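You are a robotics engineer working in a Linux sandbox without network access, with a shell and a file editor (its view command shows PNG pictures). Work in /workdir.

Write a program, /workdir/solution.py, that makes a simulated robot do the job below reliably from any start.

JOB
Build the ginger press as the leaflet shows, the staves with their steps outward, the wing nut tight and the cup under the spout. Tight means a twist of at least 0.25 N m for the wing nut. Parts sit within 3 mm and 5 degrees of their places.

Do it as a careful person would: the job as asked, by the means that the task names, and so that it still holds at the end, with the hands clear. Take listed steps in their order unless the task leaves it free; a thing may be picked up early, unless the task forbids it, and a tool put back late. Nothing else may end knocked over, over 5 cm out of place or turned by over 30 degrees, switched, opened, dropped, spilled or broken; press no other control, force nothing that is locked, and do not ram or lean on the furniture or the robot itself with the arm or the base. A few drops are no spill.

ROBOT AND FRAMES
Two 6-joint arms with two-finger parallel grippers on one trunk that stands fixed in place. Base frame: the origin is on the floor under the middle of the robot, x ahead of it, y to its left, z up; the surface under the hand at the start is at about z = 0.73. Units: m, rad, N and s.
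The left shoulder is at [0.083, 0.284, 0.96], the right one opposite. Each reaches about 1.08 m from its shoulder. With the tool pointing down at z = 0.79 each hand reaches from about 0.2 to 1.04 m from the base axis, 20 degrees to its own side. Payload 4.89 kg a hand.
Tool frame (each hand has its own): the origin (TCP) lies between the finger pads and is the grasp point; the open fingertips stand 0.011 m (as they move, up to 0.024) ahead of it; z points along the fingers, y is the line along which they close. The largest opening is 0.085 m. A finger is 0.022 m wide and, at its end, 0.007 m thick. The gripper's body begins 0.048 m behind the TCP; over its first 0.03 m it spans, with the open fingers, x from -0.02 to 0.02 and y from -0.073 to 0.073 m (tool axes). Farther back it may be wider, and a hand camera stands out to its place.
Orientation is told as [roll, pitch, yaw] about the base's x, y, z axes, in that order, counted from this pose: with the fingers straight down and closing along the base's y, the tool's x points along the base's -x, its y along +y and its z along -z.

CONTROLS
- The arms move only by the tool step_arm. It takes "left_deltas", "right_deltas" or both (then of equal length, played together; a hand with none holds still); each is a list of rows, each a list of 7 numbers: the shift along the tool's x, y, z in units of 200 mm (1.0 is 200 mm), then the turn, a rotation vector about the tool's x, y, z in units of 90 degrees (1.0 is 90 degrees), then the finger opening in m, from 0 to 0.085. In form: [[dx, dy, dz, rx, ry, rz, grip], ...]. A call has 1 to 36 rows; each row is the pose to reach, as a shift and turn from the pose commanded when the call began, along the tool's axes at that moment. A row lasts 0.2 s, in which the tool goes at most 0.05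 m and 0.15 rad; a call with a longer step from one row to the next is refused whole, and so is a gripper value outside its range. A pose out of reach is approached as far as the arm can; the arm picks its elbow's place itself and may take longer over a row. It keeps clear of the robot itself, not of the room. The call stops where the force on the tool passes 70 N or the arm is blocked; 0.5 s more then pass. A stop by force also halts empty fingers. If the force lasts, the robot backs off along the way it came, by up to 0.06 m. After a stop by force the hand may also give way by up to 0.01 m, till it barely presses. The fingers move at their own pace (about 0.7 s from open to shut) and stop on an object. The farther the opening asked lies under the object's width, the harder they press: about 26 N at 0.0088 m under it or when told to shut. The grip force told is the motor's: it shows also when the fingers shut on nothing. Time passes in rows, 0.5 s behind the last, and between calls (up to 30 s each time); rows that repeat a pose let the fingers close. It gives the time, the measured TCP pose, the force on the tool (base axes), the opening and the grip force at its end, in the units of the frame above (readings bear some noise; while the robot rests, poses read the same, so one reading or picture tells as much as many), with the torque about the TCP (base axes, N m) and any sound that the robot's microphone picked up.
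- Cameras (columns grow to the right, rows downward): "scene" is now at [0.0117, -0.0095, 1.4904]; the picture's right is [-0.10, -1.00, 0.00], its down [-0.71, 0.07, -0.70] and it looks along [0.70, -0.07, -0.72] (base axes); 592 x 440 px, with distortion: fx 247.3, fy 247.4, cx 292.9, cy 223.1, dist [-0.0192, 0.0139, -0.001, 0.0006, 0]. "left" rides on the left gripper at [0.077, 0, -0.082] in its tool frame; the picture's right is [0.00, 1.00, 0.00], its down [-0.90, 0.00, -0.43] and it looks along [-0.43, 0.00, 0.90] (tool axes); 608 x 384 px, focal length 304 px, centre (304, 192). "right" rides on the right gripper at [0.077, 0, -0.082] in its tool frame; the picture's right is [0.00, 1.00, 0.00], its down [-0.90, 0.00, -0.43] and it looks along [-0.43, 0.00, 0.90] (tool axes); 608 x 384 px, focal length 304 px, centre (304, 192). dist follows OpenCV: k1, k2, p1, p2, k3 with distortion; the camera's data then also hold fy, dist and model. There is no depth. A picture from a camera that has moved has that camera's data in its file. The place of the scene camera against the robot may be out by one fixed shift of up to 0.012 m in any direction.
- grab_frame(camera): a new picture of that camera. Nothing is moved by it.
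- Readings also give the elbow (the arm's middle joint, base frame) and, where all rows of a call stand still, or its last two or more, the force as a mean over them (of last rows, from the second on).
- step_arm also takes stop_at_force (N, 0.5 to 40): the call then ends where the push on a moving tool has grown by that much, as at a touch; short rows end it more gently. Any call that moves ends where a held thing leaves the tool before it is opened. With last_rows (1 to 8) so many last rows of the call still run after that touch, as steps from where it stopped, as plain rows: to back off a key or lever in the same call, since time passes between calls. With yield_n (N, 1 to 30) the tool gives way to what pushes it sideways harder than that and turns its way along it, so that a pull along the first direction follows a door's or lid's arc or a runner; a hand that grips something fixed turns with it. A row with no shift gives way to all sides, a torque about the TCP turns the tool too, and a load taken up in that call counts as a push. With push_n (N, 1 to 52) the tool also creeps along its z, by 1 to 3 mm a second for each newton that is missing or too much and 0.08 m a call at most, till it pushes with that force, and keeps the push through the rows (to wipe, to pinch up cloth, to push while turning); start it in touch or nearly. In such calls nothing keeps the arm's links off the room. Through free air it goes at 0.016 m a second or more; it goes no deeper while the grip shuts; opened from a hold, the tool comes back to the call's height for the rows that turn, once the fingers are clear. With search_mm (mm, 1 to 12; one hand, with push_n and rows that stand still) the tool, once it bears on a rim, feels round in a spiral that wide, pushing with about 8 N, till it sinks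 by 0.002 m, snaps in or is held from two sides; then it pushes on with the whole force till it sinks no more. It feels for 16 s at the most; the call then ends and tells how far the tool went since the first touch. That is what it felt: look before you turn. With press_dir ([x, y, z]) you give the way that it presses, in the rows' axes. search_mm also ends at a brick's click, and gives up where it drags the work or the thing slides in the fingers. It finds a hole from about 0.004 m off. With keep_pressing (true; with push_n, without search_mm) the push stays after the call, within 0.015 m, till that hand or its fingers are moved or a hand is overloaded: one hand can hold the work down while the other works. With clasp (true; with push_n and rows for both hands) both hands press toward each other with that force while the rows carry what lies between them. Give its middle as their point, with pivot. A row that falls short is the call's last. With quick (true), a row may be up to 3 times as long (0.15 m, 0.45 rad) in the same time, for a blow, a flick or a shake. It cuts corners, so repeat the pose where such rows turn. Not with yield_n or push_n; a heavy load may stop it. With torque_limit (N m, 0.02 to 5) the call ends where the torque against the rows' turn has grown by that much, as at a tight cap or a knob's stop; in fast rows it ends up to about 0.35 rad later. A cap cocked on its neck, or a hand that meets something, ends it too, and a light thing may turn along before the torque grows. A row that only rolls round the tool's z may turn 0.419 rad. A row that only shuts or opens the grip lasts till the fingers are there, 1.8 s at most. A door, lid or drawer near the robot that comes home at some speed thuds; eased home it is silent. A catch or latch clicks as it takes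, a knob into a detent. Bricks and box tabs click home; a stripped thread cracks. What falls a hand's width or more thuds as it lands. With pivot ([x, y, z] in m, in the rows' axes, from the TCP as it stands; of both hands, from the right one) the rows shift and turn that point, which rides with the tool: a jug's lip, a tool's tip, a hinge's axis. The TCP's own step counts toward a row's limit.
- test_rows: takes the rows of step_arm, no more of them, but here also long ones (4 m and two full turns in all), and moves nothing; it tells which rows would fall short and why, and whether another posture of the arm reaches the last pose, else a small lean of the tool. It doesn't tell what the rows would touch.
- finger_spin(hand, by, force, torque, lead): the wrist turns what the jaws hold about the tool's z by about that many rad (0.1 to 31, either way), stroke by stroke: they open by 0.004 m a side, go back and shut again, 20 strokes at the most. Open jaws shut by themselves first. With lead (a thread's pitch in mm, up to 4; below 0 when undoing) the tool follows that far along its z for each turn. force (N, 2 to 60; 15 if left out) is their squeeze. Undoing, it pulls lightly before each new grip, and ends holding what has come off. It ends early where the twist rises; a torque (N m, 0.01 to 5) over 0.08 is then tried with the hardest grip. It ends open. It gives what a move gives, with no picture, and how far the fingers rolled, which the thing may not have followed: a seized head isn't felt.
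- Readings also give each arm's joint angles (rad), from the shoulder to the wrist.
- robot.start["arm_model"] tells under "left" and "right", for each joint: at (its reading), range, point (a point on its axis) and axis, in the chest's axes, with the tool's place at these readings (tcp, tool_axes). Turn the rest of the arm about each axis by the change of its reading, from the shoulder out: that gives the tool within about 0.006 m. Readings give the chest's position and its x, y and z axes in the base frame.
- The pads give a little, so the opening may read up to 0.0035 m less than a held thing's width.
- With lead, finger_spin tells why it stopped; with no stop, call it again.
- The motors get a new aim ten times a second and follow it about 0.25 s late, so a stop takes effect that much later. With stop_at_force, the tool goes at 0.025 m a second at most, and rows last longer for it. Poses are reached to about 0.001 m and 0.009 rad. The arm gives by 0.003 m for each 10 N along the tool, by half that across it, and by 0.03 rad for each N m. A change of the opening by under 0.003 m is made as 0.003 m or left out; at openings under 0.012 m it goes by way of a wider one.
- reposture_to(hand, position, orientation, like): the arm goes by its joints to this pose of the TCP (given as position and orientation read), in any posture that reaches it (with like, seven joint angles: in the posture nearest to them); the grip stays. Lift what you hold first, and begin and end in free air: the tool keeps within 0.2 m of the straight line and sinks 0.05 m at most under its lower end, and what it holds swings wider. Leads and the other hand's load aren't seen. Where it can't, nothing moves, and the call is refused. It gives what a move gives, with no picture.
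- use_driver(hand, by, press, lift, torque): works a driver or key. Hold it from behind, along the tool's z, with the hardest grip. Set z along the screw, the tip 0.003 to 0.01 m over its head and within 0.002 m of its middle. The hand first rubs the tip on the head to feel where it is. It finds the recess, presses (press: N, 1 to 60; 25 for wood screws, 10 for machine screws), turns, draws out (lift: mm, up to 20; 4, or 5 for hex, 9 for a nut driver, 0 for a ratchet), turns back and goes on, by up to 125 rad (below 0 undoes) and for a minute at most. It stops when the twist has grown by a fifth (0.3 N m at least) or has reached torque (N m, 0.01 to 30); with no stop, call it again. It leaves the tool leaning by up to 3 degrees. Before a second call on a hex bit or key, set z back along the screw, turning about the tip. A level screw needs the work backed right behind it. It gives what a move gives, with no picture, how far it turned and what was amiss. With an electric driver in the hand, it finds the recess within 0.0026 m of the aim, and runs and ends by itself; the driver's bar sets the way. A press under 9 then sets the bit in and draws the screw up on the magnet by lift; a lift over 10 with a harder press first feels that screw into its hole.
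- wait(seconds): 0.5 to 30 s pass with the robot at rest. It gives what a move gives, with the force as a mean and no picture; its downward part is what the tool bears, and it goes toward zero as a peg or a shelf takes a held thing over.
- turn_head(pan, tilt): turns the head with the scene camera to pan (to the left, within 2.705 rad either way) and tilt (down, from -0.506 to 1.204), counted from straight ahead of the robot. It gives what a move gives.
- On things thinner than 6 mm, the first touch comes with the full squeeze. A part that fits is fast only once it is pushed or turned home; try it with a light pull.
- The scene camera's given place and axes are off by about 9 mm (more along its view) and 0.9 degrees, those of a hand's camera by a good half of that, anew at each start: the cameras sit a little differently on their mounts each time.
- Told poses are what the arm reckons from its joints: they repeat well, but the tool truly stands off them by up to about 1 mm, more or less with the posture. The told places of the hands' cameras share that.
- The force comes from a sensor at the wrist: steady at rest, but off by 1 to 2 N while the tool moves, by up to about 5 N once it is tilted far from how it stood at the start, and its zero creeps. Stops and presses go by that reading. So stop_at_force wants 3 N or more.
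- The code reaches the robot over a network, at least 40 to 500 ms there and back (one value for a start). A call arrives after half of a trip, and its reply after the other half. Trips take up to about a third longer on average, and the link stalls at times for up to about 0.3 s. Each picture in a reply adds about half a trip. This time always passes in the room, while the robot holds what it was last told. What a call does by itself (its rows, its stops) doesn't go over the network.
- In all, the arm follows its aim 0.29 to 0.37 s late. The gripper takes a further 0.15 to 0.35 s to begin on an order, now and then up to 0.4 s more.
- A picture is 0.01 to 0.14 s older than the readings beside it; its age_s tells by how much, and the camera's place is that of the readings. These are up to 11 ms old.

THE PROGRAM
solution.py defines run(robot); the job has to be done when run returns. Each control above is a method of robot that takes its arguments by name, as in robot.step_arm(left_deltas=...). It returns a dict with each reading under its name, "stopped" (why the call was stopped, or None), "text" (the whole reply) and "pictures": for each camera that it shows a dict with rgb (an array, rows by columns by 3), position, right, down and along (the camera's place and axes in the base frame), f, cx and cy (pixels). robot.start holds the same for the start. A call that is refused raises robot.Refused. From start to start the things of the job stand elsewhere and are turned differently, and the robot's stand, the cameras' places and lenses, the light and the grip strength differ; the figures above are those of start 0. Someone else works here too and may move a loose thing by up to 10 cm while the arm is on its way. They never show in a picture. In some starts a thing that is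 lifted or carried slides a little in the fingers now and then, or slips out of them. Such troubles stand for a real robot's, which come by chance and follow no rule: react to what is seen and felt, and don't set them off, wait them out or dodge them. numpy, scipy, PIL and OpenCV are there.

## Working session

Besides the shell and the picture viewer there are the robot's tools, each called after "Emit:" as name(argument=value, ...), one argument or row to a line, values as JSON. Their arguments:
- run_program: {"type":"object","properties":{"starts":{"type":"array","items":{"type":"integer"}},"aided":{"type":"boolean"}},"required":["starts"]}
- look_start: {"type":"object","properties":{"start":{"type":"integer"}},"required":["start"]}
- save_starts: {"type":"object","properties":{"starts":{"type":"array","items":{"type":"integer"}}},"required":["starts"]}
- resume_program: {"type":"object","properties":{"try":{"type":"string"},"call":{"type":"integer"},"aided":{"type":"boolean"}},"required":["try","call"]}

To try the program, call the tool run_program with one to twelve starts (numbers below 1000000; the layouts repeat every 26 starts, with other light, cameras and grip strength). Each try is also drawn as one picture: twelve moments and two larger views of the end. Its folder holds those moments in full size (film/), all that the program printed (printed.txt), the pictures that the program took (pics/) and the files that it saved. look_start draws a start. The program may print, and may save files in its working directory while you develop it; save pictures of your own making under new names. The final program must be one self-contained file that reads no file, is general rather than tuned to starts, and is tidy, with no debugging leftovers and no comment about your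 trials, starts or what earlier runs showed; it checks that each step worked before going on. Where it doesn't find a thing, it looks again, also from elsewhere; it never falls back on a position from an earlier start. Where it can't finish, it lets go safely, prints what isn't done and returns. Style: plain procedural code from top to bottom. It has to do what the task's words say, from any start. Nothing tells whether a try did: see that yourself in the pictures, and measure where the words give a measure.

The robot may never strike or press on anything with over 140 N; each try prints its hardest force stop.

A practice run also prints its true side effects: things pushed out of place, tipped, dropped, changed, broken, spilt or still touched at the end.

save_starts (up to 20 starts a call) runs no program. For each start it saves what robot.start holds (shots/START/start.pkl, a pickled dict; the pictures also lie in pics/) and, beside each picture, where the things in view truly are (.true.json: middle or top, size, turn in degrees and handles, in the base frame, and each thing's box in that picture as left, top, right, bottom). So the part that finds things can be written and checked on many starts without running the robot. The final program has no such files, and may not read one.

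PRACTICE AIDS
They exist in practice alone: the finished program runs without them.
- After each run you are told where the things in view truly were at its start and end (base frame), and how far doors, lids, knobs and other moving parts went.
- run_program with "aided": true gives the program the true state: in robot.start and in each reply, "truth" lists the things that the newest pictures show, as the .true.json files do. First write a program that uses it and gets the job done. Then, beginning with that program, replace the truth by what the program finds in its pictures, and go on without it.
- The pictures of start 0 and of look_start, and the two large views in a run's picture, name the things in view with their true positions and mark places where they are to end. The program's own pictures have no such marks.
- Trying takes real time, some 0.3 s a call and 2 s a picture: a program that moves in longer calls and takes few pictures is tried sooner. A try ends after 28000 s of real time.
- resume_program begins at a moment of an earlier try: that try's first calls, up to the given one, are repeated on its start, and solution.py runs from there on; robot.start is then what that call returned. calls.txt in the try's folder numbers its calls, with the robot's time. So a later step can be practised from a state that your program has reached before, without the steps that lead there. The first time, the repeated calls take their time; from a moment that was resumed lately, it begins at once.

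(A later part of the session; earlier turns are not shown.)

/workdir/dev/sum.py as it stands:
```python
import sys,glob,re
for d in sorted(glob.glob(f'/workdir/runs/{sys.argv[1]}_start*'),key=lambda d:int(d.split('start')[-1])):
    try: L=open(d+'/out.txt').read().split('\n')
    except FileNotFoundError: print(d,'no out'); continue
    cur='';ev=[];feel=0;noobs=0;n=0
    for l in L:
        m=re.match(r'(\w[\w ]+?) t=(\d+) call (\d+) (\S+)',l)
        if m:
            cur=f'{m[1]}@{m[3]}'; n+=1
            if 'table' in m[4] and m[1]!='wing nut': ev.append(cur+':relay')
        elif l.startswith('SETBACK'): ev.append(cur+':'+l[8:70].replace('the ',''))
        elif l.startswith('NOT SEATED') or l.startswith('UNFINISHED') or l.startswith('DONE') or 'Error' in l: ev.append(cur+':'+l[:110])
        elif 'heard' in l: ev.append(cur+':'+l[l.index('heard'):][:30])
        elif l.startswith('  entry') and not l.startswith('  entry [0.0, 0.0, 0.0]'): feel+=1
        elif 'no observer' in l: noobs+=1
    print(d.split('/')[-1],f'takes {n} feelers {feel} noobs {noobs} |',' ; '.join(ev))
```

Emit:
run_program(
  starts=[4,5,8,9,11,12,13,15,16,17,18,19],
  aided=true,
)

```text
start 4: the program ran to its end; ended at 1786 s after 706 calls; force stops 0; side effects: none; picture: runs/020_start4/film.png
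truly, at the start (base frame, m): stave middle [0.75, 0.343, 0.774], turned -10.0 degrees; stave middle [0.742, 0.301, 0.774], turned -10.0 degrees; stave middle [0.735, 0.26, 0.774], turned -10.0 degrees; stave middle [0.727, 0.219, 0.774], turned -10.0 degrees; stave middle [0.72, 0.177, 0.774], turned -10.0 degrees; stave middle [0.804, 0.333, 0.774], turned -10.0 degrees; stave middle [0.796, 0.292, 0.774], turned -10.0 degrees; stave middle [0.789, 0.25, 0.774], turned -10.0 degrees; stave middle [0.782, 0.209, 0.774], turned -10.0 degrees; stave middle [0.774, 0.168, 0.774], turned -10.0 degrees; wide hoop middle [0.917, 0.11, 0.737], turned -6.0 degrees; narrow hoop middle [1.063, 0.314, 0.737], turned 147.0 degrees; puck of grated ginger middle [0.986, -0.202, 0.74], turned 53.0 degrees; puck of grated ginger middle [0.803, -0.242, 0.74], turned 111.0 degrees; pressing plate middle [0.663, -0.057, 0.744], turned 28.0 degrees; pressing block middle [0.722, -0.331, 0.738], turned 168.0 degrees
truly, at the end (base frame, m): stave middle [0.799, -0.033, 0.835], turned 144.0 degrees; stave middle [0.792, -0.055, 0.835], turned -180.0 degrees; stave middle [0.818, -0.091, 0.835], turned -108.0 degrees; stave middle [0.842, -0.091, 0.835], turned -72.0 degrees; stave middle [0.799, -0.077, 0.835], turned -144.0 degrees; stave middle [0.818, -0.019, 0.835], turned 108.0 degrees; wide hoop middle [0.831, -0.055, 0.817], turned 0.0 degrees; narrow hoop middle [0.83, -0.055, 0.862], turned 180.0 degrees; puck of grated ginger middle [0.829, -0.055, 0.84], turned 58.0 degrees; puck of grated ginger middle [0.829, -0.056, 0.82], turned 114.0 degrees; pressing plate middle [0.829, -0.055, 0.864], turned 18.0 degrees; pressing block middle [0.83, -0.055, 0.886], turned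 -91.0 degrees; thrust ring middle [0.83, -0.054, 0.9], turned 45.0 degrees; juice cup middle [0.829, -0.156, 0.76], turned -37.0 degrees; wing nut middle [0.83, -0.055, 0.921], turned 17.0 degrees; stave holder middle [0.762, 0.255, 0.74], turned -100.0 degrees
Trying again: the narrow hoop has slid too far in the hand
Trying again: the narrow hoop isn't where it was
The press is built.

start 5: the program ran to its end; ended at 1309 s after 522 calls; force stops 0; side effects: none; picture: runs/020_start5/film.png
truly, at the start (base frame, m): stave middle [0.66, 0.236, 0.774], turned 13.0 degrees; stave middle [0.669, 0.195, 0.774], turned 13.0 degrees; stave middle [0.679, 0.154, 0.774], turned 13.0 degrees; stave middle [0.689, 0.114, 0.774], turned 13.0 degrees; stave middle [0.698, 0.073, 0.774], turned 13.0 degrees; stave middle [0.713, 0.249, 0.774], turned 13.0 degrees; stave middle [0.723, 0.208, 0.774], turned 13.0 degrees; stave middle [0.732, 0.167, 0.774], turned 13.0 degrees; stave middle [0.742, 0.126, 0.774], turned 13.0 degrees; stave middle [0.752, 0.085, 0.774], turned 13.0 degrees; wide hoop middle [0.933, 0.069, 0.737], turned 94.0 degrees; narrow hoop middle [0.914, 0.388, 0.737], turned -42.0 degrees; puck of grated ginger middle [0.694, -0.224, 0.74], turned 118.0 degrees; puck of grated ginger middle [0.848, -0.284, 0.74], turned 85.0 degrees; pressing plate middle [0.969, -0.276, 0.744], turned 84.0 degrees; pressing block middle [0.608, -0.247, 0.738], turned -63.0 degrees
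truly, at the end (base frame, m): stave middle [0.799, -0.077, 0.835], turned -144.0 degrees; stave middle [0.818, -0.091, 0.835], turned -108.0 degrees; stave middle [0.842, -0.019, 0.835], turned 72.0 degrees; stave middle [0.861, -0.033, 0.835], turned 36.0 degrees; stave middle [0.792, -0.055, 0.835], turned 180.0 degrees; stave middle [0.799, -0.033, 0.835], turned 144.0 degrees; stave middle [0.818, -0.019, 0.835], turned 108.0 degrees; stave middle [0.842, -0.092, 0.835], turned -72.0 degrees; stave middle [0.861, -0.077, 0.835], turned -36.0 degrees; wide hoop middle [0.933, 0.069, 0.737], turned 94.0 degrees; narrow hoop middle [0.914, 0.388, 0.737], turned -42.0 degrees; puck of grated ginger middle [0.829, -0.055, 0.84], turned 106.0 degrees; pressing plate middle [0.969, -0.276, 0.744], turned 84.0 degrees; pressing block middle [0.608, -0.247, 0.738], turned -63.0 degrees; thrust ring middle [0.721, -0.364, 0.736], turned -114.0 degrees; juice cup middle [0.96, -0.419, 0.752], turned 117.0 degrees
Trying again: the wide hoop isn't where it was
Trying again: the wide hoop isn't where it was
Trying again: the wide hoop isn't where it was
Trying again: the wide hoop isn't where it was
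Trying again: the wide hoop isn't where it was
Trying again: the wide hoop isn't where it was
Trying again: the wide hoop isn't where it was
Trying again: the wide hoop isn't where it was
Trying again: the wide hoop isn't where it was
Trying again: the wide hoop isn't where it was
Trying again: the wide hoop isn't where it was
Trying again: the wide hoop isn't where it was
Trying again: the wide hoop isn't where it was
Trying again: the wide hoop isn't where it was
Trying again: the wide hoop isn't where it was
Trying again: the wide hoop isn't where it was
Trying again: the wide hoop isn't where it was
Trying again: the wide hoop isn't where it was
Trying again: the wide hoop isn't where it was
Trying again: the wide hoop isn't where it was
Trying again: the wide hoop isn't where it was
Not finished: too many tries at one step
Not in place: wide hoop, narrow hoop, plate, block, washer, wing nut, cup
The wing nut isn't tight.

start 8: the program ran to its end; ended at 2420 s after 786 calls; force stops 0; side effects: none; picture: runs/020_start8/film.png
truly, at the start (base frame, m): stave middle [0.729, 0.455, 0.774], turned 10.0 degrees; stave middle [0.737, 0.414, 0.774], turned 10.0 degrees; stave middle [0.744, 0.372, 0.774], turned 10.0 degrees; stave middle [0.751, 0.331, 0.774], turned 10.0 degrees; stave middle [0.758, 0.289, 0.774], turned 10.0 degrees; stave middle [0.784, 0.464, 0.774], turned 10.0 degrees; stave middle [0.791, 0.423, 0.774], turned 10.0 degrees; stave middle [0.798, 0.381, 0.774], turned 10.0 degrees; stave middle [0.805, 0.34, 0.774], turned 10.0 degrees; stave middle [0.812, 0.299, 0.774], turned 10.0 degrees; wide hoop middle [0.928, 0.259, 0.737], turned -88.0 degrees; narrow hoop middle [0.991, 0.494, 0.737], turned -45.0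 degrees; puck of grated ginger middle [0.858, -0.147, 0.74], turned 71.0 degrees; puck of grated ginger middle [0.976, -0.209, 0.74], turned 70.0 degrees; pressing plate middle [0.85, -0.399, 0.744], turned 104.0 degrees; pressing block middle [0.669, 0.045, 0.738], turned 38.0 degrees
truly, at the end (base frame, m): stave middle [0.729, 0.455, 0.774], turned 10.0 degrees; stave middle [0.736, 0.414, 0.774], turned 10.0 degrees; stave middle [0.745, 0.354, 0.777], turned 4.0 degrees; stave middle [0.751, 0.325, 0.775], turned 10.0 degrees; stave middle [0.758, 0.289, 0.774], turned 10.0 degrees; stave middle [0.784, 0.464, 0.774], turned 10.0 degrees; stave middle [0.791, 0.423, 0.774], turned 10.0 degrees; stave middle [0.841, 0.059, 0.835], turned -71.0 degrees; stave middle [0.861, 0.073, 0.835], turned -36.0 degrees; stave middle [0.868, 0.095, 0.835], turned 0.0 degrees; wide hoop middle [0.928, 0.259, 0.737], turned -88.0 degrees; narrow hoop middle [0.991, 0.494, 0.737], turned -45.0 degrees; puck of grated ginger middle [0.83, 0.095, 0.82], turned 90.0 degrees; puck of grated ginger middle [0.829, 0.096, 0.84], turned 100.0 degrees; pressing plate middle [0.85, -0.399, 0.744], turned 104.0 degrees; pressing block middle [0.669, 0.045, 0.738], turned 38.0 degrees
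Trying again: the fingers didn't close on the puck as they should
Trying again: the puck has shifted
Trying again: the stave slipped out of the left hand
Trying again: what was seen from afar is another thing
Trying again: what was seen from afar is another thing
Trying again: what was seen from afar is another thing
Trying again: what was seen from afar is another thing
Trying again: what was seen from afar is another thing
Trying again: stopped in row 25 (left hand): the arm was blocked; the commanded pose is now the measured one
Trying again: stopped in row 25 (left hand): the arm was blocked; the commanded pose is now the measured one
Trying again: stopped in row 25 (left hand): the arm was blocked; the commanded pose is now the measured one
Trying again: stopped in row 25 (left hand): the arm was blocked; the commanded pose is now the measured one
Trying again: stopped in row 25 (left hand): the arm was blocked; the commanded pose is now the measured one
Trying again: stopped in row 25 (left hand): the arm was blocked; the commanded pose is now the measured one
Trying again: what was seen from afar is another thing
Trying again: what was seen from afar is another thing
Trying again: what was seen from afar is another thing
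Trying again: stopped in row 25 (left hand): the arm was blocked; the commanded pose is now the measured one
Trying again: stopped in row 25 (left hand): the arm was blocked; the commanded pose is now the measured one
Trying again: what was seen from afar is another thing
Trying again: what was seen from afar is another thing
Trying again: what was seen from afar is another thing
Trying again: what was seen from afar is another thing
Not finished: too many tries at one step
Not in place: stave, stave, stave, stave, stave, stave, stave, wide hoop, narrow hoop, plate, block, washer, wing nut, cup
The wing nut isn't tight.

start 9: the program ran to its end; ended at 1494 s after 706 calls; force stops 0; side effects: none; picture: runs/020_start9/film.png
truly, at the start (base frame, m): stave middle [0.636, 0.311, 0.774], turned 12.0 degrees; stave middle [0.645, 0.27, 0.774], turned 12.0 degrees; stave middle [0.653, 0.229, 0.774], turned 12.0 degrees; stave middle [0.662, 0.188, 0.774], turned 12.0 degrees; stave middle [0.67, 0.147, 0.774], turned 12.0 degrees; stave middle [0.69, 0.322, 0.774], turned 12.0 degrees; stave middle [0.699, 0.281, 0.774], turned 12.0 degrees; stave middle [0.707, 0.24, 0.774], turned 12.0 degrees; stave middle [0.716, 0.199, 0.774], turned 12.0 degrees; stave middle [0.724, 0.158, 0.774], turned 12.0 degrees; wide hoop middle [0.95, 0.162, 0.737], turned 133.0 degrees; narrow hoop middle [0.831, 0.363, 0.737], turned 16.0 degrees; puck of grated ginger middle [0.765, -0.262, 0.74], turned -148.0 degrees; puck of grated ginger middle [0.94, -0.455, 0.74], turned -130.0 degrees; pressing plate middle [0.979, 0.002, 0.744], turned 41.0 degrees; pressing block middle [0.683, -0.011, 0.738], turned -120.0 degrees
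truly, at the end (base frame, m): stave middle [0.792, -0.005, 0.835], turned 180.0 degrees; stave middle [0.799, 0.018, 0.835], turned 144.0 degrees; stave middle [0.818, -0.041, 0.835], turned -108.0 degrees; stave middle [0.842, -0.041, 0.835], turned -72.0 degrees; stave middle [0.818, 0.031, 0.835], turned 108.0 degrees; stave middle [0.799, -0.027, 0.835], turned -145.0 degrees; wide hoop middle [0.83, -0.005, 0.817], turned 0.0 degrees; narrow hoop middle [0.83, -0.005, 0.862], turned 180.0 degrees; puck of grated ginger middle [0.83, -0.006, 0.82], turned -133.0 degrees; puck of grated ginger middle [0.83, -0.006, 0.84], turned -100.0 degrees; pressing plate middle [0.83, -0.005, 0.864], turned 7.0 degrees; pressing block middle [0.831, -0.005, 0.886], turned -91.0 degrees; thrust ring middle [0.83, -0.004, 0.9], turned -128.0 degrees; juice cup middle [0.829, -0.106, 0.76], turned -25.0 degrees; wing nut middle [0.83, -0.005, 0.921], turned 157.0 degrees; stave holder middle [0.68, 0.234, 0.74], turned -78.0 degrees
Trying again: the wide hoop slipped out of the left hand
Trying again: the cup slipped out of the right hand
The press is built.

start 11: the program ran to its end; ended at 1499 s after 548 calls; force stops 0; side effects: none; picture: runs/020_start11/film.png
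truly, at the start (base frame, m): stave middle [0.664, 0.401, 0.774], turned -3.0 degrees; stave middle [0.661, 0.359, 0.774], turned -3.0 degrees; stave middle [0.659, 0.317, 0.774], turned -3.0 degrees; stave middle [0.657, 0.275, 0.774], turned -3.0 degrees; stave middle [0.655, 0.233, 0.774], turned -3.0 degrees; stave middle [0.718, 0.398, 0.774], turned -3.0 degrees; stave middle [0.716, 0.356, 0.774], turned -3.0 degrees; stave middle [0.714, 0.314, 0.774], turned -3.0 degrees; stave middle [0.712, 0.272, 0.774], turned -3.0 degrees; stave middle [0.71, 0.23, 0.774], turned -3.0 degrees; wide hoop middle [0.901, 0.224, 0.737], turned -91.0 degrees; narrow hoop middle [0.874, 0.43, 0.737], turned -105.0 degrees; puck of grated ginger middle [0.727, -0.165, 0.74], turned 152.0 degrees; puck of grated ginger middle [0.73, -0.276, 0.74], turned 11.0 degrees; pressing plate middle [0.932, -0.136, 0.744], turned -6.0 degrees; pressing block middle [0.816, -0.39, 0.738], turned -169.0 degrees
truly, at the end (base frame, m): stave middle [0.792, 0.045, 0.835], turned 180.0 degrees; stave middle [0.799, 0.068, 0.835], turned 144.0 degrees; stave middle [0.818, 0.009, 0.835], turned -108.0 degrees; stave middle [0.861, 0.067, 0.835], turned 36.0 degrees; stave middle [0.799, 0.023, 0.835], turned -144.0 degrees; stave middle [0.818, 0.081, 0.835], turned 108.0 degrees; stave middle [0.861, 0.023, 0.835], turned -37.0 degrees; wide hoop middle [0.901, 0.224, 0.737], turned -91.0 degrees; narrow hoop middle [0.874, 0.43, 0.737], turned -105.0 degrees; puck of grated ginger middle [0.829, 0.045, 0.84], turned 161.0 degrees; pressing plate middle [0.932, -0.136, 0.744], turned -6.0 degrees; pressing block middle [0.816, -0.39, 0.738], turned -169.0 degrees; thrust ring middle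 [1.056, -0.229, 0.736], turned 109.0 degrees; juice cup middle [0.877, -0.279, 0.752], turned 47.0 degrees; wing nut middle [0.673, -0.353, 0.742], turned -173.0 degrees; stave holder middle [0.687, 0.316, 0.74], turned -93.0 degrees
Trying again: the wide hoop isn't where it was
Trying again: the wide hoop isn't where it was
Trying again: the wide hoop isn't where it was
Trying again: the wide hoop isn't where it was
Trying again: the wide hoop isn't where it was
Trying again: the wide hoop isn't where it was
Trying again: the wide hoop isn't where it was
Trying again: the wide hoop isn't where it was
Trying again: the wide hoop isn't where it was
Trying again: the wide hoop isn't where it was
Trying again: the wide hoop isn't where it was
Trying again: the wide hoop isn't where it was
Trying again: the wide hoop isn't where it was
Trying again: the wide hoop isn't where it was
Trying again: the wide hoop isn't where it was
Trying again: the wide hoop isn't where it was
Trying again: the wide hoop isn't where it was
Trying again: the wide hoop isn't where it was
Trying again: the wide hoop isn't where it was
Trying again: the wide hoop isn't where it was
Trying again: the wide hoop isn't where it was
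Not finished: too many tries at one step
Not in place: wide hoop, narrow hoop, plate, block, washer, wing nut, cup
The wing nut isn't tight.

start 12: the program ran to its end; ended at 1940 s after 820 calls; force stops 0; side effects: none; picture: runs/020_start12/film.png
truly, at the start (base frame, m): stave middle [0.641, 0.311, 0.774], turned 35.0 degrees; stave middle [0.666, 0.276, 0.774], turned 35.0 degrees; stave middle [0.69, 0.242, 0.774], turned 35.0 degrees; stave middle [0.714, 0.208, 0.774], turned 35.0 degrees; stave middle [0.739, 0.174, 0.774], turned 35.0 degrees; stave middle [0.686, 0.343, 0.774], turned 35.0 degrees; stave middle [0.71, 0.308, 0.774], turned 35.0 degrees; stave middle [0.735, 0.274, 0.774], turned 35.0 degrees; stave middle [0.759, 0.24, 0.774], turned 35.0 degrees; stave middle [0.783, 0.206, 0.774], turned 35.0 degrees; wide hoop middle [0.919, 0.153, 0.737], turned 40.0 degrees; narrow hoop middle [0.975, 0.358, 0.737], turned 102.0 degrees; puck of grated ginger middle [0.745, -0.3, 0.74], turned -146.0 degrees; puck of grated ginger middle [0.952, -0.224, 0.74], turned 116.0 degrees; pressing plate middle [0.842, -0.319, 0.744], turned 171.0 degrees; pressing block middle [0.654, -0.251, 0.738], turned -89.0 degrees
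truly, at the end (base frame, m): stave middle [0.818, 0.031, 0.835], turned 108.0 degrees; stave middle [0.799, -0.027, 0.835], turned -146.0 degrees; stave middle [0.842, -0.041, 0.835], turned -75.0 degrees; stave middle [0.792, -0.005, 0.835], turned 180.0 degrees; stave middle [0.799, 0.017, 0.835], turned 144.0 degrees; stave middle [0.818, -0.041, 0.835], turned -109.0 degrees; wide hoop middle [0.83, -0.003, 0.817], turned 1.0 degrees; narrow hoop middle [0.829, -0.007, 0.862], turned -1.0 degrees; puck of grated ginger middle [0.829, -0.003, 0.82], turned -137.0 degrees; puck of grated ginger middle [0.831, -0.007, 0.84], turned 127.0 degrees; pressing plate middle [0.831, -0.006, 0.864], turned -170.0 degrees; pressing block middle [0.83, -0.005, 0.886], turned -90.0 degrees; thrust ring middle [0.83, -0.005, 0.9], turned -162.0 degrees; juice cup middle [0.83, -0.106, 0.76], turned 177.0 degrees; wing nut middle [0.83, -0.005, 0.921], turned 144.0 degrees; stave holder middle [0.712, 0.258, 0.74], turned -55.0 degrees
Trying again: the stave doesn't go into its place
Trying again: the narrow hoop isn't where it was
Trying again: the cup has slid too far in the hand
Trying again: the cup has slid too far in the hand
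The press is built.

start 13: the program ran to its end; ended at 1807 s after 858 calls; force stops 0; side effects: none; picture: runs/020_start13/film.png
truly, at the start (base frame, m): stave middle [0.789, 0.254, 0.774], turned -28.0 degrees; stave middle [0.769, 0.217, 0.774], turned -28.0 degrees; stave middle [0.75, 0.18, 0.774], turned -28.0 degrees; stave middle [0.73, 0.143, 0.774], turned -28.0 degrees; stave middle [0.71, 0.106, 0.774], turned -28.0 degrees; stave middle [0.838, 0.228, 0.774], turned -28.0 degrees; stave middle [0.818, 0.191, 0.774], turned -28.0 degrees; stave middle [0.798, 0.154, 0.774], turned -28.0 degrees; stave middle [0.778, 0.117, 0.774], turned -28.0 degrees; stave middle [0.758, 0.08, 0.774], turned -28.0 degrees; wide hoop middle [0.97, 0.141, 0.737], turned 8.0 degrees; narrow hoop middle [1.026, 0.325, 0.737], turned -176.0 degrees; puck of grated ginger middle [0.713, -0.121, 0.74], turned -55.0 degrees; puck of grated ginger middle [0.833, -0.292, 0.74], turned -1.0 degrees; pressing plate middle [1.008, -0.21, 0.744], turned 142.0 degrees; pressing block middle [0.758, -0.36, 0.738], turned -70.0 degrees
truly, at the end (base frame, m): stave middle [0.849, -0.033, 0.835], turned 144.0 degrees; stave middle [0.849, -0.077, 0.835], turned -144.0 degrees; stave middle [0.868, -0.091, 0.835], turned -108.0 degrees; stave middle [0.842, -0.055, 0.835], turned 180.0 degrees; stave middle [0.868, -0.019, 0.835], turned 108.0 degrees; stave middle [0.892, -0.091, 0.835], turned -72.0 degrees; wide hoop middle [0.88, -0.055, 0.817], turned 0.0 degrees; narrow hoop middle [0.879, -0.055, 0.862], turned 0.0 degrees; puck of grated ginger middle [0.881, -0.056, 0.82], turned 20.0 degrees; pressing plate middle [0.88, -0.054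, 0.864], turned 149.0 degrees; pressing block middle [0.88, -0.055, 0.886], turned -90.0 degrees; thrust ring middle [0.88, -0.054, 0.9], turned -172.0 degrees; juice cup middle [0.879, -0.156, 0.76], turned -2.0 degrees; wing nut middle [0.88, -0.055, 0.921], turned 17.0 degrees
The press is built.

start 15: the program ran to its end; ended at 2094 s after 783 calls; force stops 0; side effects: none; picture: runs/020_start15/film.png
truly, at the start (base frame, m): stave middle [0.634, 0.188, 0.774], turned 3.0 degrees; stave middle [0.636, 0.146, 0.774], turned 3.0 degrees; stave middle [0.638, 0.104, 0.774], turned 3.0 degrees; stave middle [0.64, 0.062, 0.774], turned 3.0 degrees; stave middle [0.642, 0.02, 0.774], turned 3.0 degrees; stave middle [0.689, 0.191, 0.774], turned 3.0 degrees; stave middle [0.691, 0.149, 0.774], turned 3.0 degrees; stave middle [0.693, 0.107, 0.774], turned 3.0 degrees; stave middle [0.695, 0.065, 0.774], turned 3.0 degrees; stave middle [0.697, 0.023, 0.774], turned 3.0 degrees; wide hoop middle [0.925, 0.044, 0.737], turned -126.0 degrees; narrow hoop middle [0.967, 0.229, 0.737], turned -67.0 degrees; puck of grated ginger middle [0.953, -0.419, 0.74], turned -32.0 degrees; puck of grated ginger middle [0.714, -0.367, 0.74], turned -129.0 degrees; pressing plate middle [0.622, -0.216, 0.744], turned -112.0 degrees; pressing block middle [0.807, -0.561, 0.738], turned 96.0 degrees
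truly, at the end (base frame, m): stave middle [0.792, -0.105, 0.835], turned 180.0 degrees; stave middle [0.799, -0.083, 0.835], turned 144.0 degrees; stave middle [0.818, -0.141, 0.835], turned -108.0 degrees; stave middle [0.8, -0.128, 0.835], turned -144.0 degrees; stave middle [0.818, -0.069, 0.835], turned 108.0 degrees; stave middle [0.842, -0.141, 0.835], turned -74.0 degrees; wide hoop middle [0.83, -0.103, 0.817], turned -180.0 degrees; narrow hoop middle [0.83, -0.105, 0.862], turned -180.0 degrees; puck of grated ginger middle [0.83, -0.104, 0.82], turned -5.0 degrees; puck of grated ginger middle [0.83, -0.105, 0.84], turned -115.0 degrees; pressing plate middle [0.831, -0.105, 0.864], turned -100.0 degrees; pressing block middle [0.83, -0.105, 0.886], turned -90.0 degrees; thrust ring middle [0.83, -0.104, 0.9], turned 131.0 degrees; juice cup middle [0.83, -0.206, 0.76], turned -14.0 degrees; wing nut middle [0.83, -0.105, 0.921], turned 7.0 degrees
Trying again: the cup has slid too far in the hand
Trying again: the cup has slid too far in the hand
Trying again: the cup has slid too far in the hand
Trying again: the cup has slid too far in the hand
The press is built.

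start 16: the program ran to its end; ended at 1636 s after 815 calls; force stops 0; side effects: none; picture: runs/020_start16/film.png
truly, at the start (base frame, m): stave middle [0.776, 0.346, 0.774], turned 3.0 degrees; stave middle [0.778, 0.304, 0.774], turned 3.0 degrees; stave middle [0.78, 0.262, 0.774], turned 3.0 degrees; stave middle [0.782, 0.22, 0.774], turned 3.0 degrees; stave middle [0.784, 0.178, 0.774], turned 3.0 degrees; stave middle [0.831, 0.349, 0.774], turned 3.0 degrees; stave middle [0.833, 0.307, 0.774], turned 3.0 degrees; stave middle [0.835, 0.265, 0.774], turned 3.0 degrees; stave middle [0.837, 0.223, 0.774], turned 3.0 degrees; stave middle [0.839, 0.181, 0.774], turned 3.0 degrees; wide hoop middle [0.973, 0.284, 0.737], turned -104.0 degrees; narrow hoop middle [0.856, 0.472, 0.737], turned -108.0 degrees; puck of grated ginger middle [0.704, -0.241, 0.74], turned 16.0 degrees; puck of grated ginger middle [0.726, 0.057, 0.74], turned -177.0 degrees; pressing plate middle [0.984, -0.309, 0.744], turned -175.0 degrees; pressing block middle [0.725, -0.359, 0.738], turned -6.0 degrees
truly, at the end (base frame, m): stave middle [0.849, 0.067, 0.835], turned 144.0 degrees; stave middle [0.849, 0.022, 0.835], turned -144.0 degrees; stave middle [0.842, 0.045, 0.835], turned -179.0 degrees; stave middle [0.892, 0.009, 0.835], turned -72.0 degrees; stave middle [0.868, 0.081, 0.835], turned 108.0 degrees; stave middle [0.868, 0.009, 0.835], turned -108.0 degrees; wide hoop middle [0.879, 0.045, 0.817], turned 180.0 degrees; narrow hoop middle [0.88, 0.045, 0.862], turned -1.0 degrees; puck of grated ginger middle [0.881, 0.046, 0.84], turned 35.0 degrees; puck of grated ginger middle [0.88, 0.045, 0.82], turned -177.0 degrees;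 pressing plate middle [0.88, 0.045, 0.864], turned -142.0 degrees; pressing block middle [0.88, 0.045, 0.886], turned 90.0 degrees; thrust ring middle [0.88, 0.046, 0.9], turned 74.0 degrees; juice cup middle [0.88, -0.056, 0.76], turned -145.0 degrees; wing nut middle [0.88, 0.045, 0.921], turned -35.0 degrees; stave holder middle [0.808, 0.263, 0.74], turned -87.0 degrees
Trying again: the cup has shifted
Trying again: the cup has shifted
Trying again: the cup doesn't sit in its place
The press is built.

start 17: the program ran to its end; ended at 1786 s after 783 calls; force stops 0; side effects: none; picture: runs/020_start17/film.png
truly, at the start (base frame, m): stave middle [0.643, 0.34, 0.774], turned 9.0 degrees; stave middle [0.649, 0.298, 0.774], turned 9.0 degrees; stave middle [0.656, 0.257, 0.774], turned 9.0 degrees; stave middle [0.662, 0.215, 0.774], turned 9.0 degrees; stave middle [0.668, 0.174, 0.774], turned 9.0 degrees; stave middle [0.697, 0.348, 0.774], turned 9.0 degrees; stave middle [0.704, 0.306, 0.774], turned 9.0 degrees; stave middle [0.71, 0.265, 0.774], turned 9.0 degrees; stave middle [0.716, 0.223, 0.774], turned 9.0 degrees; stave middle [0.723, 0.182, 0.774], turned 9.0 degrees; wide hoop middle [0.908, 0.152, 0.737], turned -175.0 degrees; narrow hoop middle [0.897, 0.37, 0.737], turned -10.0 degrees; puck of grated ginger middle [0.894, -0.274, 0.74], turned -78.0 degrees; puck of grated ginger middle [0.902, -0.372, 0.74], turned -127.0 degrees; pressing plate middle [0.957, -0.123, 0.744], turned -37.0 degrees; pressing block middle [0.683, -0.157, 0.738], turned 16.0 degrees
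truly, at the end (base frame, m): stave middle [0.799, 0.018, 0.835], turned 144.0 degrees; stave middle [0.792, -0.005, 0.835], turned -179.0 degrees; stave middle [0.818, -0.041, 0.835], turned -108.0 degrees; stave middle [0.842, -0.041, 0.835], turned -72.0 degrees; stave middle [0.8, -0.027, 0.835], turned -144.0 degrees; wide hoop middle [0.831, -0.005, 0.817], turned -180.0 degrees; narrow hoop middle [0.83, -0.005, 0.862], turned 0.0 degrees; puck of grated ginger middle [0.83, -0.004, 0.84], turned -64.0 degrees; puck of grated ginger middle [0.83, -0.005, 0.82], turned -102.0 degrees; pressing plate middle [0.83, -0.005, 0.864], turned -35.0 degrees; pressing block middle [0.83, -0.006, 0.886], turned 90.0 degrees; thrust ring middle [0.829, -0.006, 0.9], turned 127.0 degrees; juice cup middle [0.829, -0.108, 0.76], turned 154.0 degrees; wing nut middle [0.83, -0.005, 0.921], turned -161.0 degrees; stave holder middle [0.683, 0.261, 0.74], turned -81.0 degrees
Trying again: the stave slipped out of the left hand
Trying again: the stave doesn't go into its place
Trying again: the cup has shifted
The press is built.

start 18: the program ran to its end; ended at 1627 s after 759 calls; force stops 0; side effects: none; picture: runs/020_start18/film.png
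truly, at the start (base frame, m): stave middle [0.697, 0.468, 0.774], turned -22.0 degrees; stave middle [0.681, 0.429, 0.774], turned -22.0 degrees; stave middle [0.666, 0.39, 0.774], turned -22.0 degrees; stave middle [0.65, 0.352, 0.774], turned -22.0 degrees; stave middle [0.634, 0.313, 0.774], turned -22.0 degrees; stave middle [0.748, 0.448, 0.774], turned -22.0 degrees; stave middle [0.732, 0.409, 0.774], turned -22.0 degrees; stave middle [0.717, 0.37, 0.774], turned -22.0 degrees; stave middle [0.701, 0.331, 0.774], turned -22.0 degrees; stave middle [0.685, 0.292, 0.774], turned -22.0 degrees; wide hoop middle [0.905, 0.248, 0.737], turned 147.0 degrees; narrow hoop middle [1.01, 0.437, 0.737], turned 144.0 degrees; puck of grated ginger middle [0.708, -0.317, 0.74], turned -121.0 degrees; puck of grated ginger middle [0.59, 0.18, 0.74], turned 85.0 degrees; pressing plate middle [0.901, -0.27, 0.744], turned 109.0 degrees; pressing block middle [0.631, -0.228, 0.738], turned 162.0 degrees
truly, at the end (base frame, m): stave middle [0.799, 0.117, 0.835], turned 144.0 degrees; stave middle [0.792, 0.095, 0.835], turned 180.0 degrees; stave middle [0.818, 0.059, 0.835], turned -109.0 degrees; stave middle [0.799, 0.073, 0.835], turned -144.0 degrees; stave middle [0.842, 0.059, 0.835], turned -72.0 degrees; wide hoop middle [0.83, 0.095, 0.817], turned -180.0 degrees; narrow hoop middle [0.83, 0.095, 0.862], turned 0.0 degrees; puck of grated ginger middle [0.83, 0.095, 0.84], turned -96.0 degrees; puck of grated ginger middle [0.831, 0.094, 0.82], turned 82.0 degrees; pressing plate middle [0.83, 0.096, 0.864], turned 154.0 degrees; pressing block middle [0.83, 0.095, 0.886], turned 91.0 degrees; thrust ring middle [0.83, 0.095, 0.9], turned -94.0 degrees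; juice cup middle [0.83, -0.007, 0.76], turned -14.0 degrees; wing nut middle [0.83, 0.095, 0.921], turned -12.0 degrees; stave holder middle [0.691, 0.38, 0.74], turned -112.0 degrees
Trying again: the wide hoop has slid too far in the hand
The press is built.

start 19: the program ran to its end; ended at 1586 s after 677 calls; force stops 0; side effects: none; picture: runs/020_start19/film.png
truly, at the start (base frame, m): stave middle [0.704, 0.27, 0.774], turned -23.0 degrees; stave middle [0.688, 0.232, 0.774], turned -23.0 degrees; stave middle [0.672, 0.193, 0.774], turned -23.0 degrees; stave middle [0.655, 0.154, 0.774], turned -23.0 degrees; stave middle [0.639, 0.115, 0.774], turned -23.0 degrees; stave middle [0.755, 0.249, 0.774], turned -23.0 degrees; stave middle [0.739, 0.21, 0.774], turned -23.0 degrees; stave middle [0.722, 0.172, 0.774], turned -23.0 degrees; stave middle [0.706, 0.133, 0.774], turned -23.0 degrees; stave middle [0.69, 0.094, 0.774], turned -23.0 degrees; wide hoop middle [0.913, 0.193, 0.737], turned -168.0 degrees; narrow hoop middle [0.9, 0.378, 0.737], turned 166.0 degrees; puck of grated ginger middle [0.715, -0.525, 0.74], turned 79.0 degrees; puck of grated ginger middle [0.765, -0.32, 0.74], turned -91.0 degrees; pressing plate middle [0.969, -0.279, 0.744], turned 114.0 degrees; pressing block middle [0.723, -0.214, 0.738], turned 86.0 degrees
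truly, at the end (base frame, m): stave middle [0.799, 0.017, 0.835], turned 144.0 degrees; stave middle [0.792, -0.005, 0.835], turned 180.0 degrees; stave middle [0.818, -0.041, 0.835], turned -108.0 degrees; stave middle [0.8, -0.027, 0.835], turned -145.0 degrees; stave middle [0.818, 0.031, 0.835], turned 109.0 degrees; stave middle [0.842, -0.041, 0.835], turned -72.0 degrees; wide hoop middle [0.83, -0.004, 0.817], turned 180.0 degrees; narrow hoop middle [0.83, -0.005, 0.862], turned 180.0 degrees; puck of grated ginger middle [0.829, -0.003, 0.82], turned 109.0 degrees; puck of grated ginger middle [0.829, -0.004, 0.84], turned -76.0 degrees; pressing plate middle [0.83, -0.006, 0.864], turned 135.0 degrees; pressing block middle [0.83, -0.006, 0.886], turned 90.0 degrees; thrust ring middle [0.829, -0.005, 0.9], turned -180.0 degrees; juice cup middle [0.829, -0.106, 0.76], turned -122.0 degrees; wing nut middle [0.83, -0.005, 0.921], turned 159.0 degrees; stave holder middle [0.697, 0.182, 0.74], turned -113.0 degrees
The press is built.
```

```bash
cd /workdir; wc -l src/*.py; python3 dev/sum.py 020 | head -150
```

```text
   204 src/p1_geom.py
   120 src/p2a_arm.py
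   139 src/p2b_parts.py
   173 src/p3_fit.py
   238 src/p4_move.py
   197 src/p5_press.py
   420 src/p6_see.py
   287 src/p7_plan.py
   307 src/p8a_handle.py
   124 src/p8b_nut.py
   102 src/p9_run.py
  2311 total
020_start4 takes 22 feelers 0 noobs 0 | narrow hoop@342:relay ; narrow hoop@342:narrow hoop has slid too far in hand ; narrow hoop@365:relay ; narrow hoop@365:narrow hoop isn't where it was ; cup@674:DONE 1772.6
020_start5 takes 33 feelers 0 noobs 0 | wide hoop@307:wide hoop isn't where it was ; wide hoop@320:wide hoop isn't where it was ; wide hoop@330:wide hoop isn't where it was ; wide hoop@340:wide hoop isn't where it was ; wide hoop@350:wide hoop isn't where it was ; wide hoop@360:wide hoop isn't where it was ; wide hoop@370:wide hoop isn't where it was ; wide hoop@380:wide hoop isn't where it was ; wide hoop@390:wide hoop isn't where it was ; wide hoop@400:wide hoop isn't where it was ; wide hoop@410:wide hoop isn't where it was ; wide hoop@420:wide hoop isn't where it was ; wide hoop@430:wide hoop isn't where it was ; wide hoop@440:wide hoop isn't where it was ; wide hoop@452:wide hoop isn't where it was ; wide hoop@462:wide hoop isn't where it was ; wide hoop@472:wide hoop isn't where it was ; wide hoop@484:wide hoop isn't where it was ; wide hoop@496:wide hoop isn't where it was ; wide hoop@506:wide hoop isn't where it was ; wide hoop@518:wide hoop isn't where it was ; wide hoop@518:UNFINISHED too many tries at one step
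020_start8 takes 8 feelers 0 noobs 0 | puck@45:fingers didn't close on puck as they should ; puck@65:puck has shifted ; stave@171:stave slipped out of left hand ; stave@171:what was seen from afar is another thing ; stave@171:what was seen from afar is another thing ; stave@171:what was seen from afar is another thing ; stave@171:what was seen from afar is another thing ; stave@171:what was seen from afar is another thing ; stave@171:stopped in row 25 (left hand): arm was blocked; comman ; stave@171:stopped in row 25 (left hand): arm was blocked; comman ; stave@171:stopped in row 25 (left hand): arm was blocked; comman ; stave@171:stopped in row 25 (left hand): arm was blocked; comman ; stave@171:stopped in row 25 (left hand): arm was blocked; comman ; stave@171:stopped in row 25 (left hand): arm was blocked; comman ; stave@171:what was seen from afar is another thing ; stave@171:what was seen from afar is another thing ; stave@171:what was seen from afar is another thing ; stave@171:stopped in row 25 (left hand): arm was blocked; comman ; stave@171:stopped in row 25 (left hand): arm was blocked; comman ; stave@171:what was seen from afar is another thing ; stave@171:what was seen from afar is another thing ; stave@171:what was seen from afar is another thing ; stave@171:what was seen from afar is another thing ; stave@171:UNFINISHED too many tries at one step
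020_start9 takes 22 feelers 0 noobs 0 | wide hoop@306:heard: thud ; wide hoop@306:wide hoop slipped out of left hand ; cup@652:cup slipped out of right hand ; cup@668:DONE 1489.5
020_start11 takes 33 feelers 6 noobs 0 | wide hoop@344:wide hoop isn't where it was ; wide hoop@354:wide hoop isn't where it was ; wide hoop@364:wide hoop isn't where it was ; wide hoop@374:wide hoop isn't where it was ; wide hoop@384:wide hoop isn't where it was ; wide hoop@394:wide hoop isn't where it was ; wide hoop@404:wide hoop isn't where it was ; wide hoop@414:wide hoop isn't where it was ; wide hoop@424:wide hoop isn't where it was ; wide hoop@434:wide hoop isn't where it was ; wide hoop@444:wide hoop isn't where it was ; wide hoop@454:wide hoop isn't where it was ; wide hoop@464:wide hoop isn't where it was ; wide hoop@474:wide hoop isn't where it was ; wide hoop@484:wide hoop isn't where it was ; wide hoop@494:wide hoop isn't where it was ; wide hoop@504:wide hoop isn't where it was ; wide hoop@514:wide hoop isn't where it was ; wide hoop@524:wide hoop isn't where it was ; wide hoop@534:wide hoop isn't where it was ; wide hoop@544:wide hoop isn't where it was ; wide hoop@544:UNFINISHED too many tries at one step
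020_start12 takes 23 feelers 10 noobs 0 | stave@132:stave doesn't go into its place ; narrow hoop@427:narrow hoop isn't where it was ; cup@762:cup has slid too far in hand ; cup@762:cup has slid too far in hand ; cup@787:DONE 1925.9
020_start13 takes 23 feelers 0 noobs 1 | narrow hoop@338:relay ; cup@820:DONE 1793.7
020_start15 takes 25 feelers 0 noobs 0 | cup@689:cup has slid too far in hand ; cup@689:cup has slid too far in hand ; cup@714:cup has slid too far in hand ; cup@714:cup has slid too far in hand ; cup@742:DONE 2077.5
020_start16 takes 22 feelers 0 noobs 1 | cup@759:cup has shifted ; cup@761:cup has shifted ; cup@763:cup doesn't sit in its place ; cup@763:DONE 1626.9
020_start17 takes 25 feelers 14 noobs 0 | stave@220:heard: thud ; stave@220:stave slipped out of left hand ; stave@237:relay ; stave@254:relay ; stave@317:stave doesn't go into its place ; cup@733:cup has shifted ; cup@735:DONE 1773.2
020_start18 takes 21 feelers 0 noobs 0 | wide hoop@300:wide hoop has slid too far in hand ; cup@725:DONE 1613.8
020_start19 takes 21 feelers 0 noobs 0 | cup@645:DONE 1572.8
```

```bash
cd /workdir; python3 dev/audit.py 020
```

```text
020_start4 ok
020_start5 ['wide hoop dr162.0 dz79.6 yaw-86 tilt0', 'narrow hoop dr451.9 dz124.6 yaw-42 tilt0', 'plate dr260.3 dz119.6 yaw0 tilt0', 'block dr292.8 dz147.6 yaw27 tilt0']
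020_start8 ['stave dr336.6 dz61.4 yaw-96 tilt0', 'stave dr295.2 dz61.4 yaw-96 tilt0', 'stave dr235.3 dz58.4 yaw-104 tilt33', 'stave dr205.9 dz60.4 yaw-99 tilt11']
020_start9 ok
020_start11 ['wide hoop dr191.5 dz80.3 yaw89 tilt0', 'narrow hoop dr386.4 dz125.3 yaw75 tilt0', 'plate dr208.7 dz120.3 yaw0 tilt0', 'block dr436.3 dz148.3 yaw-79 tilt0']
020_start12 ['stave dr0.3 dz0.5 yaw-6 tilt0', 'wide hoop dr2.7 dz0.5 yaw1 tilt0', 'puck dr3.1 dz0.5 yaw0 tilt0', 'plate dr2.7 dz0.5 yaw0 tilt0']
020_start13 ok
020_start15 ok
020_start16 ok
020_start17 ok
020_start18 ok
020_start19 ok
```

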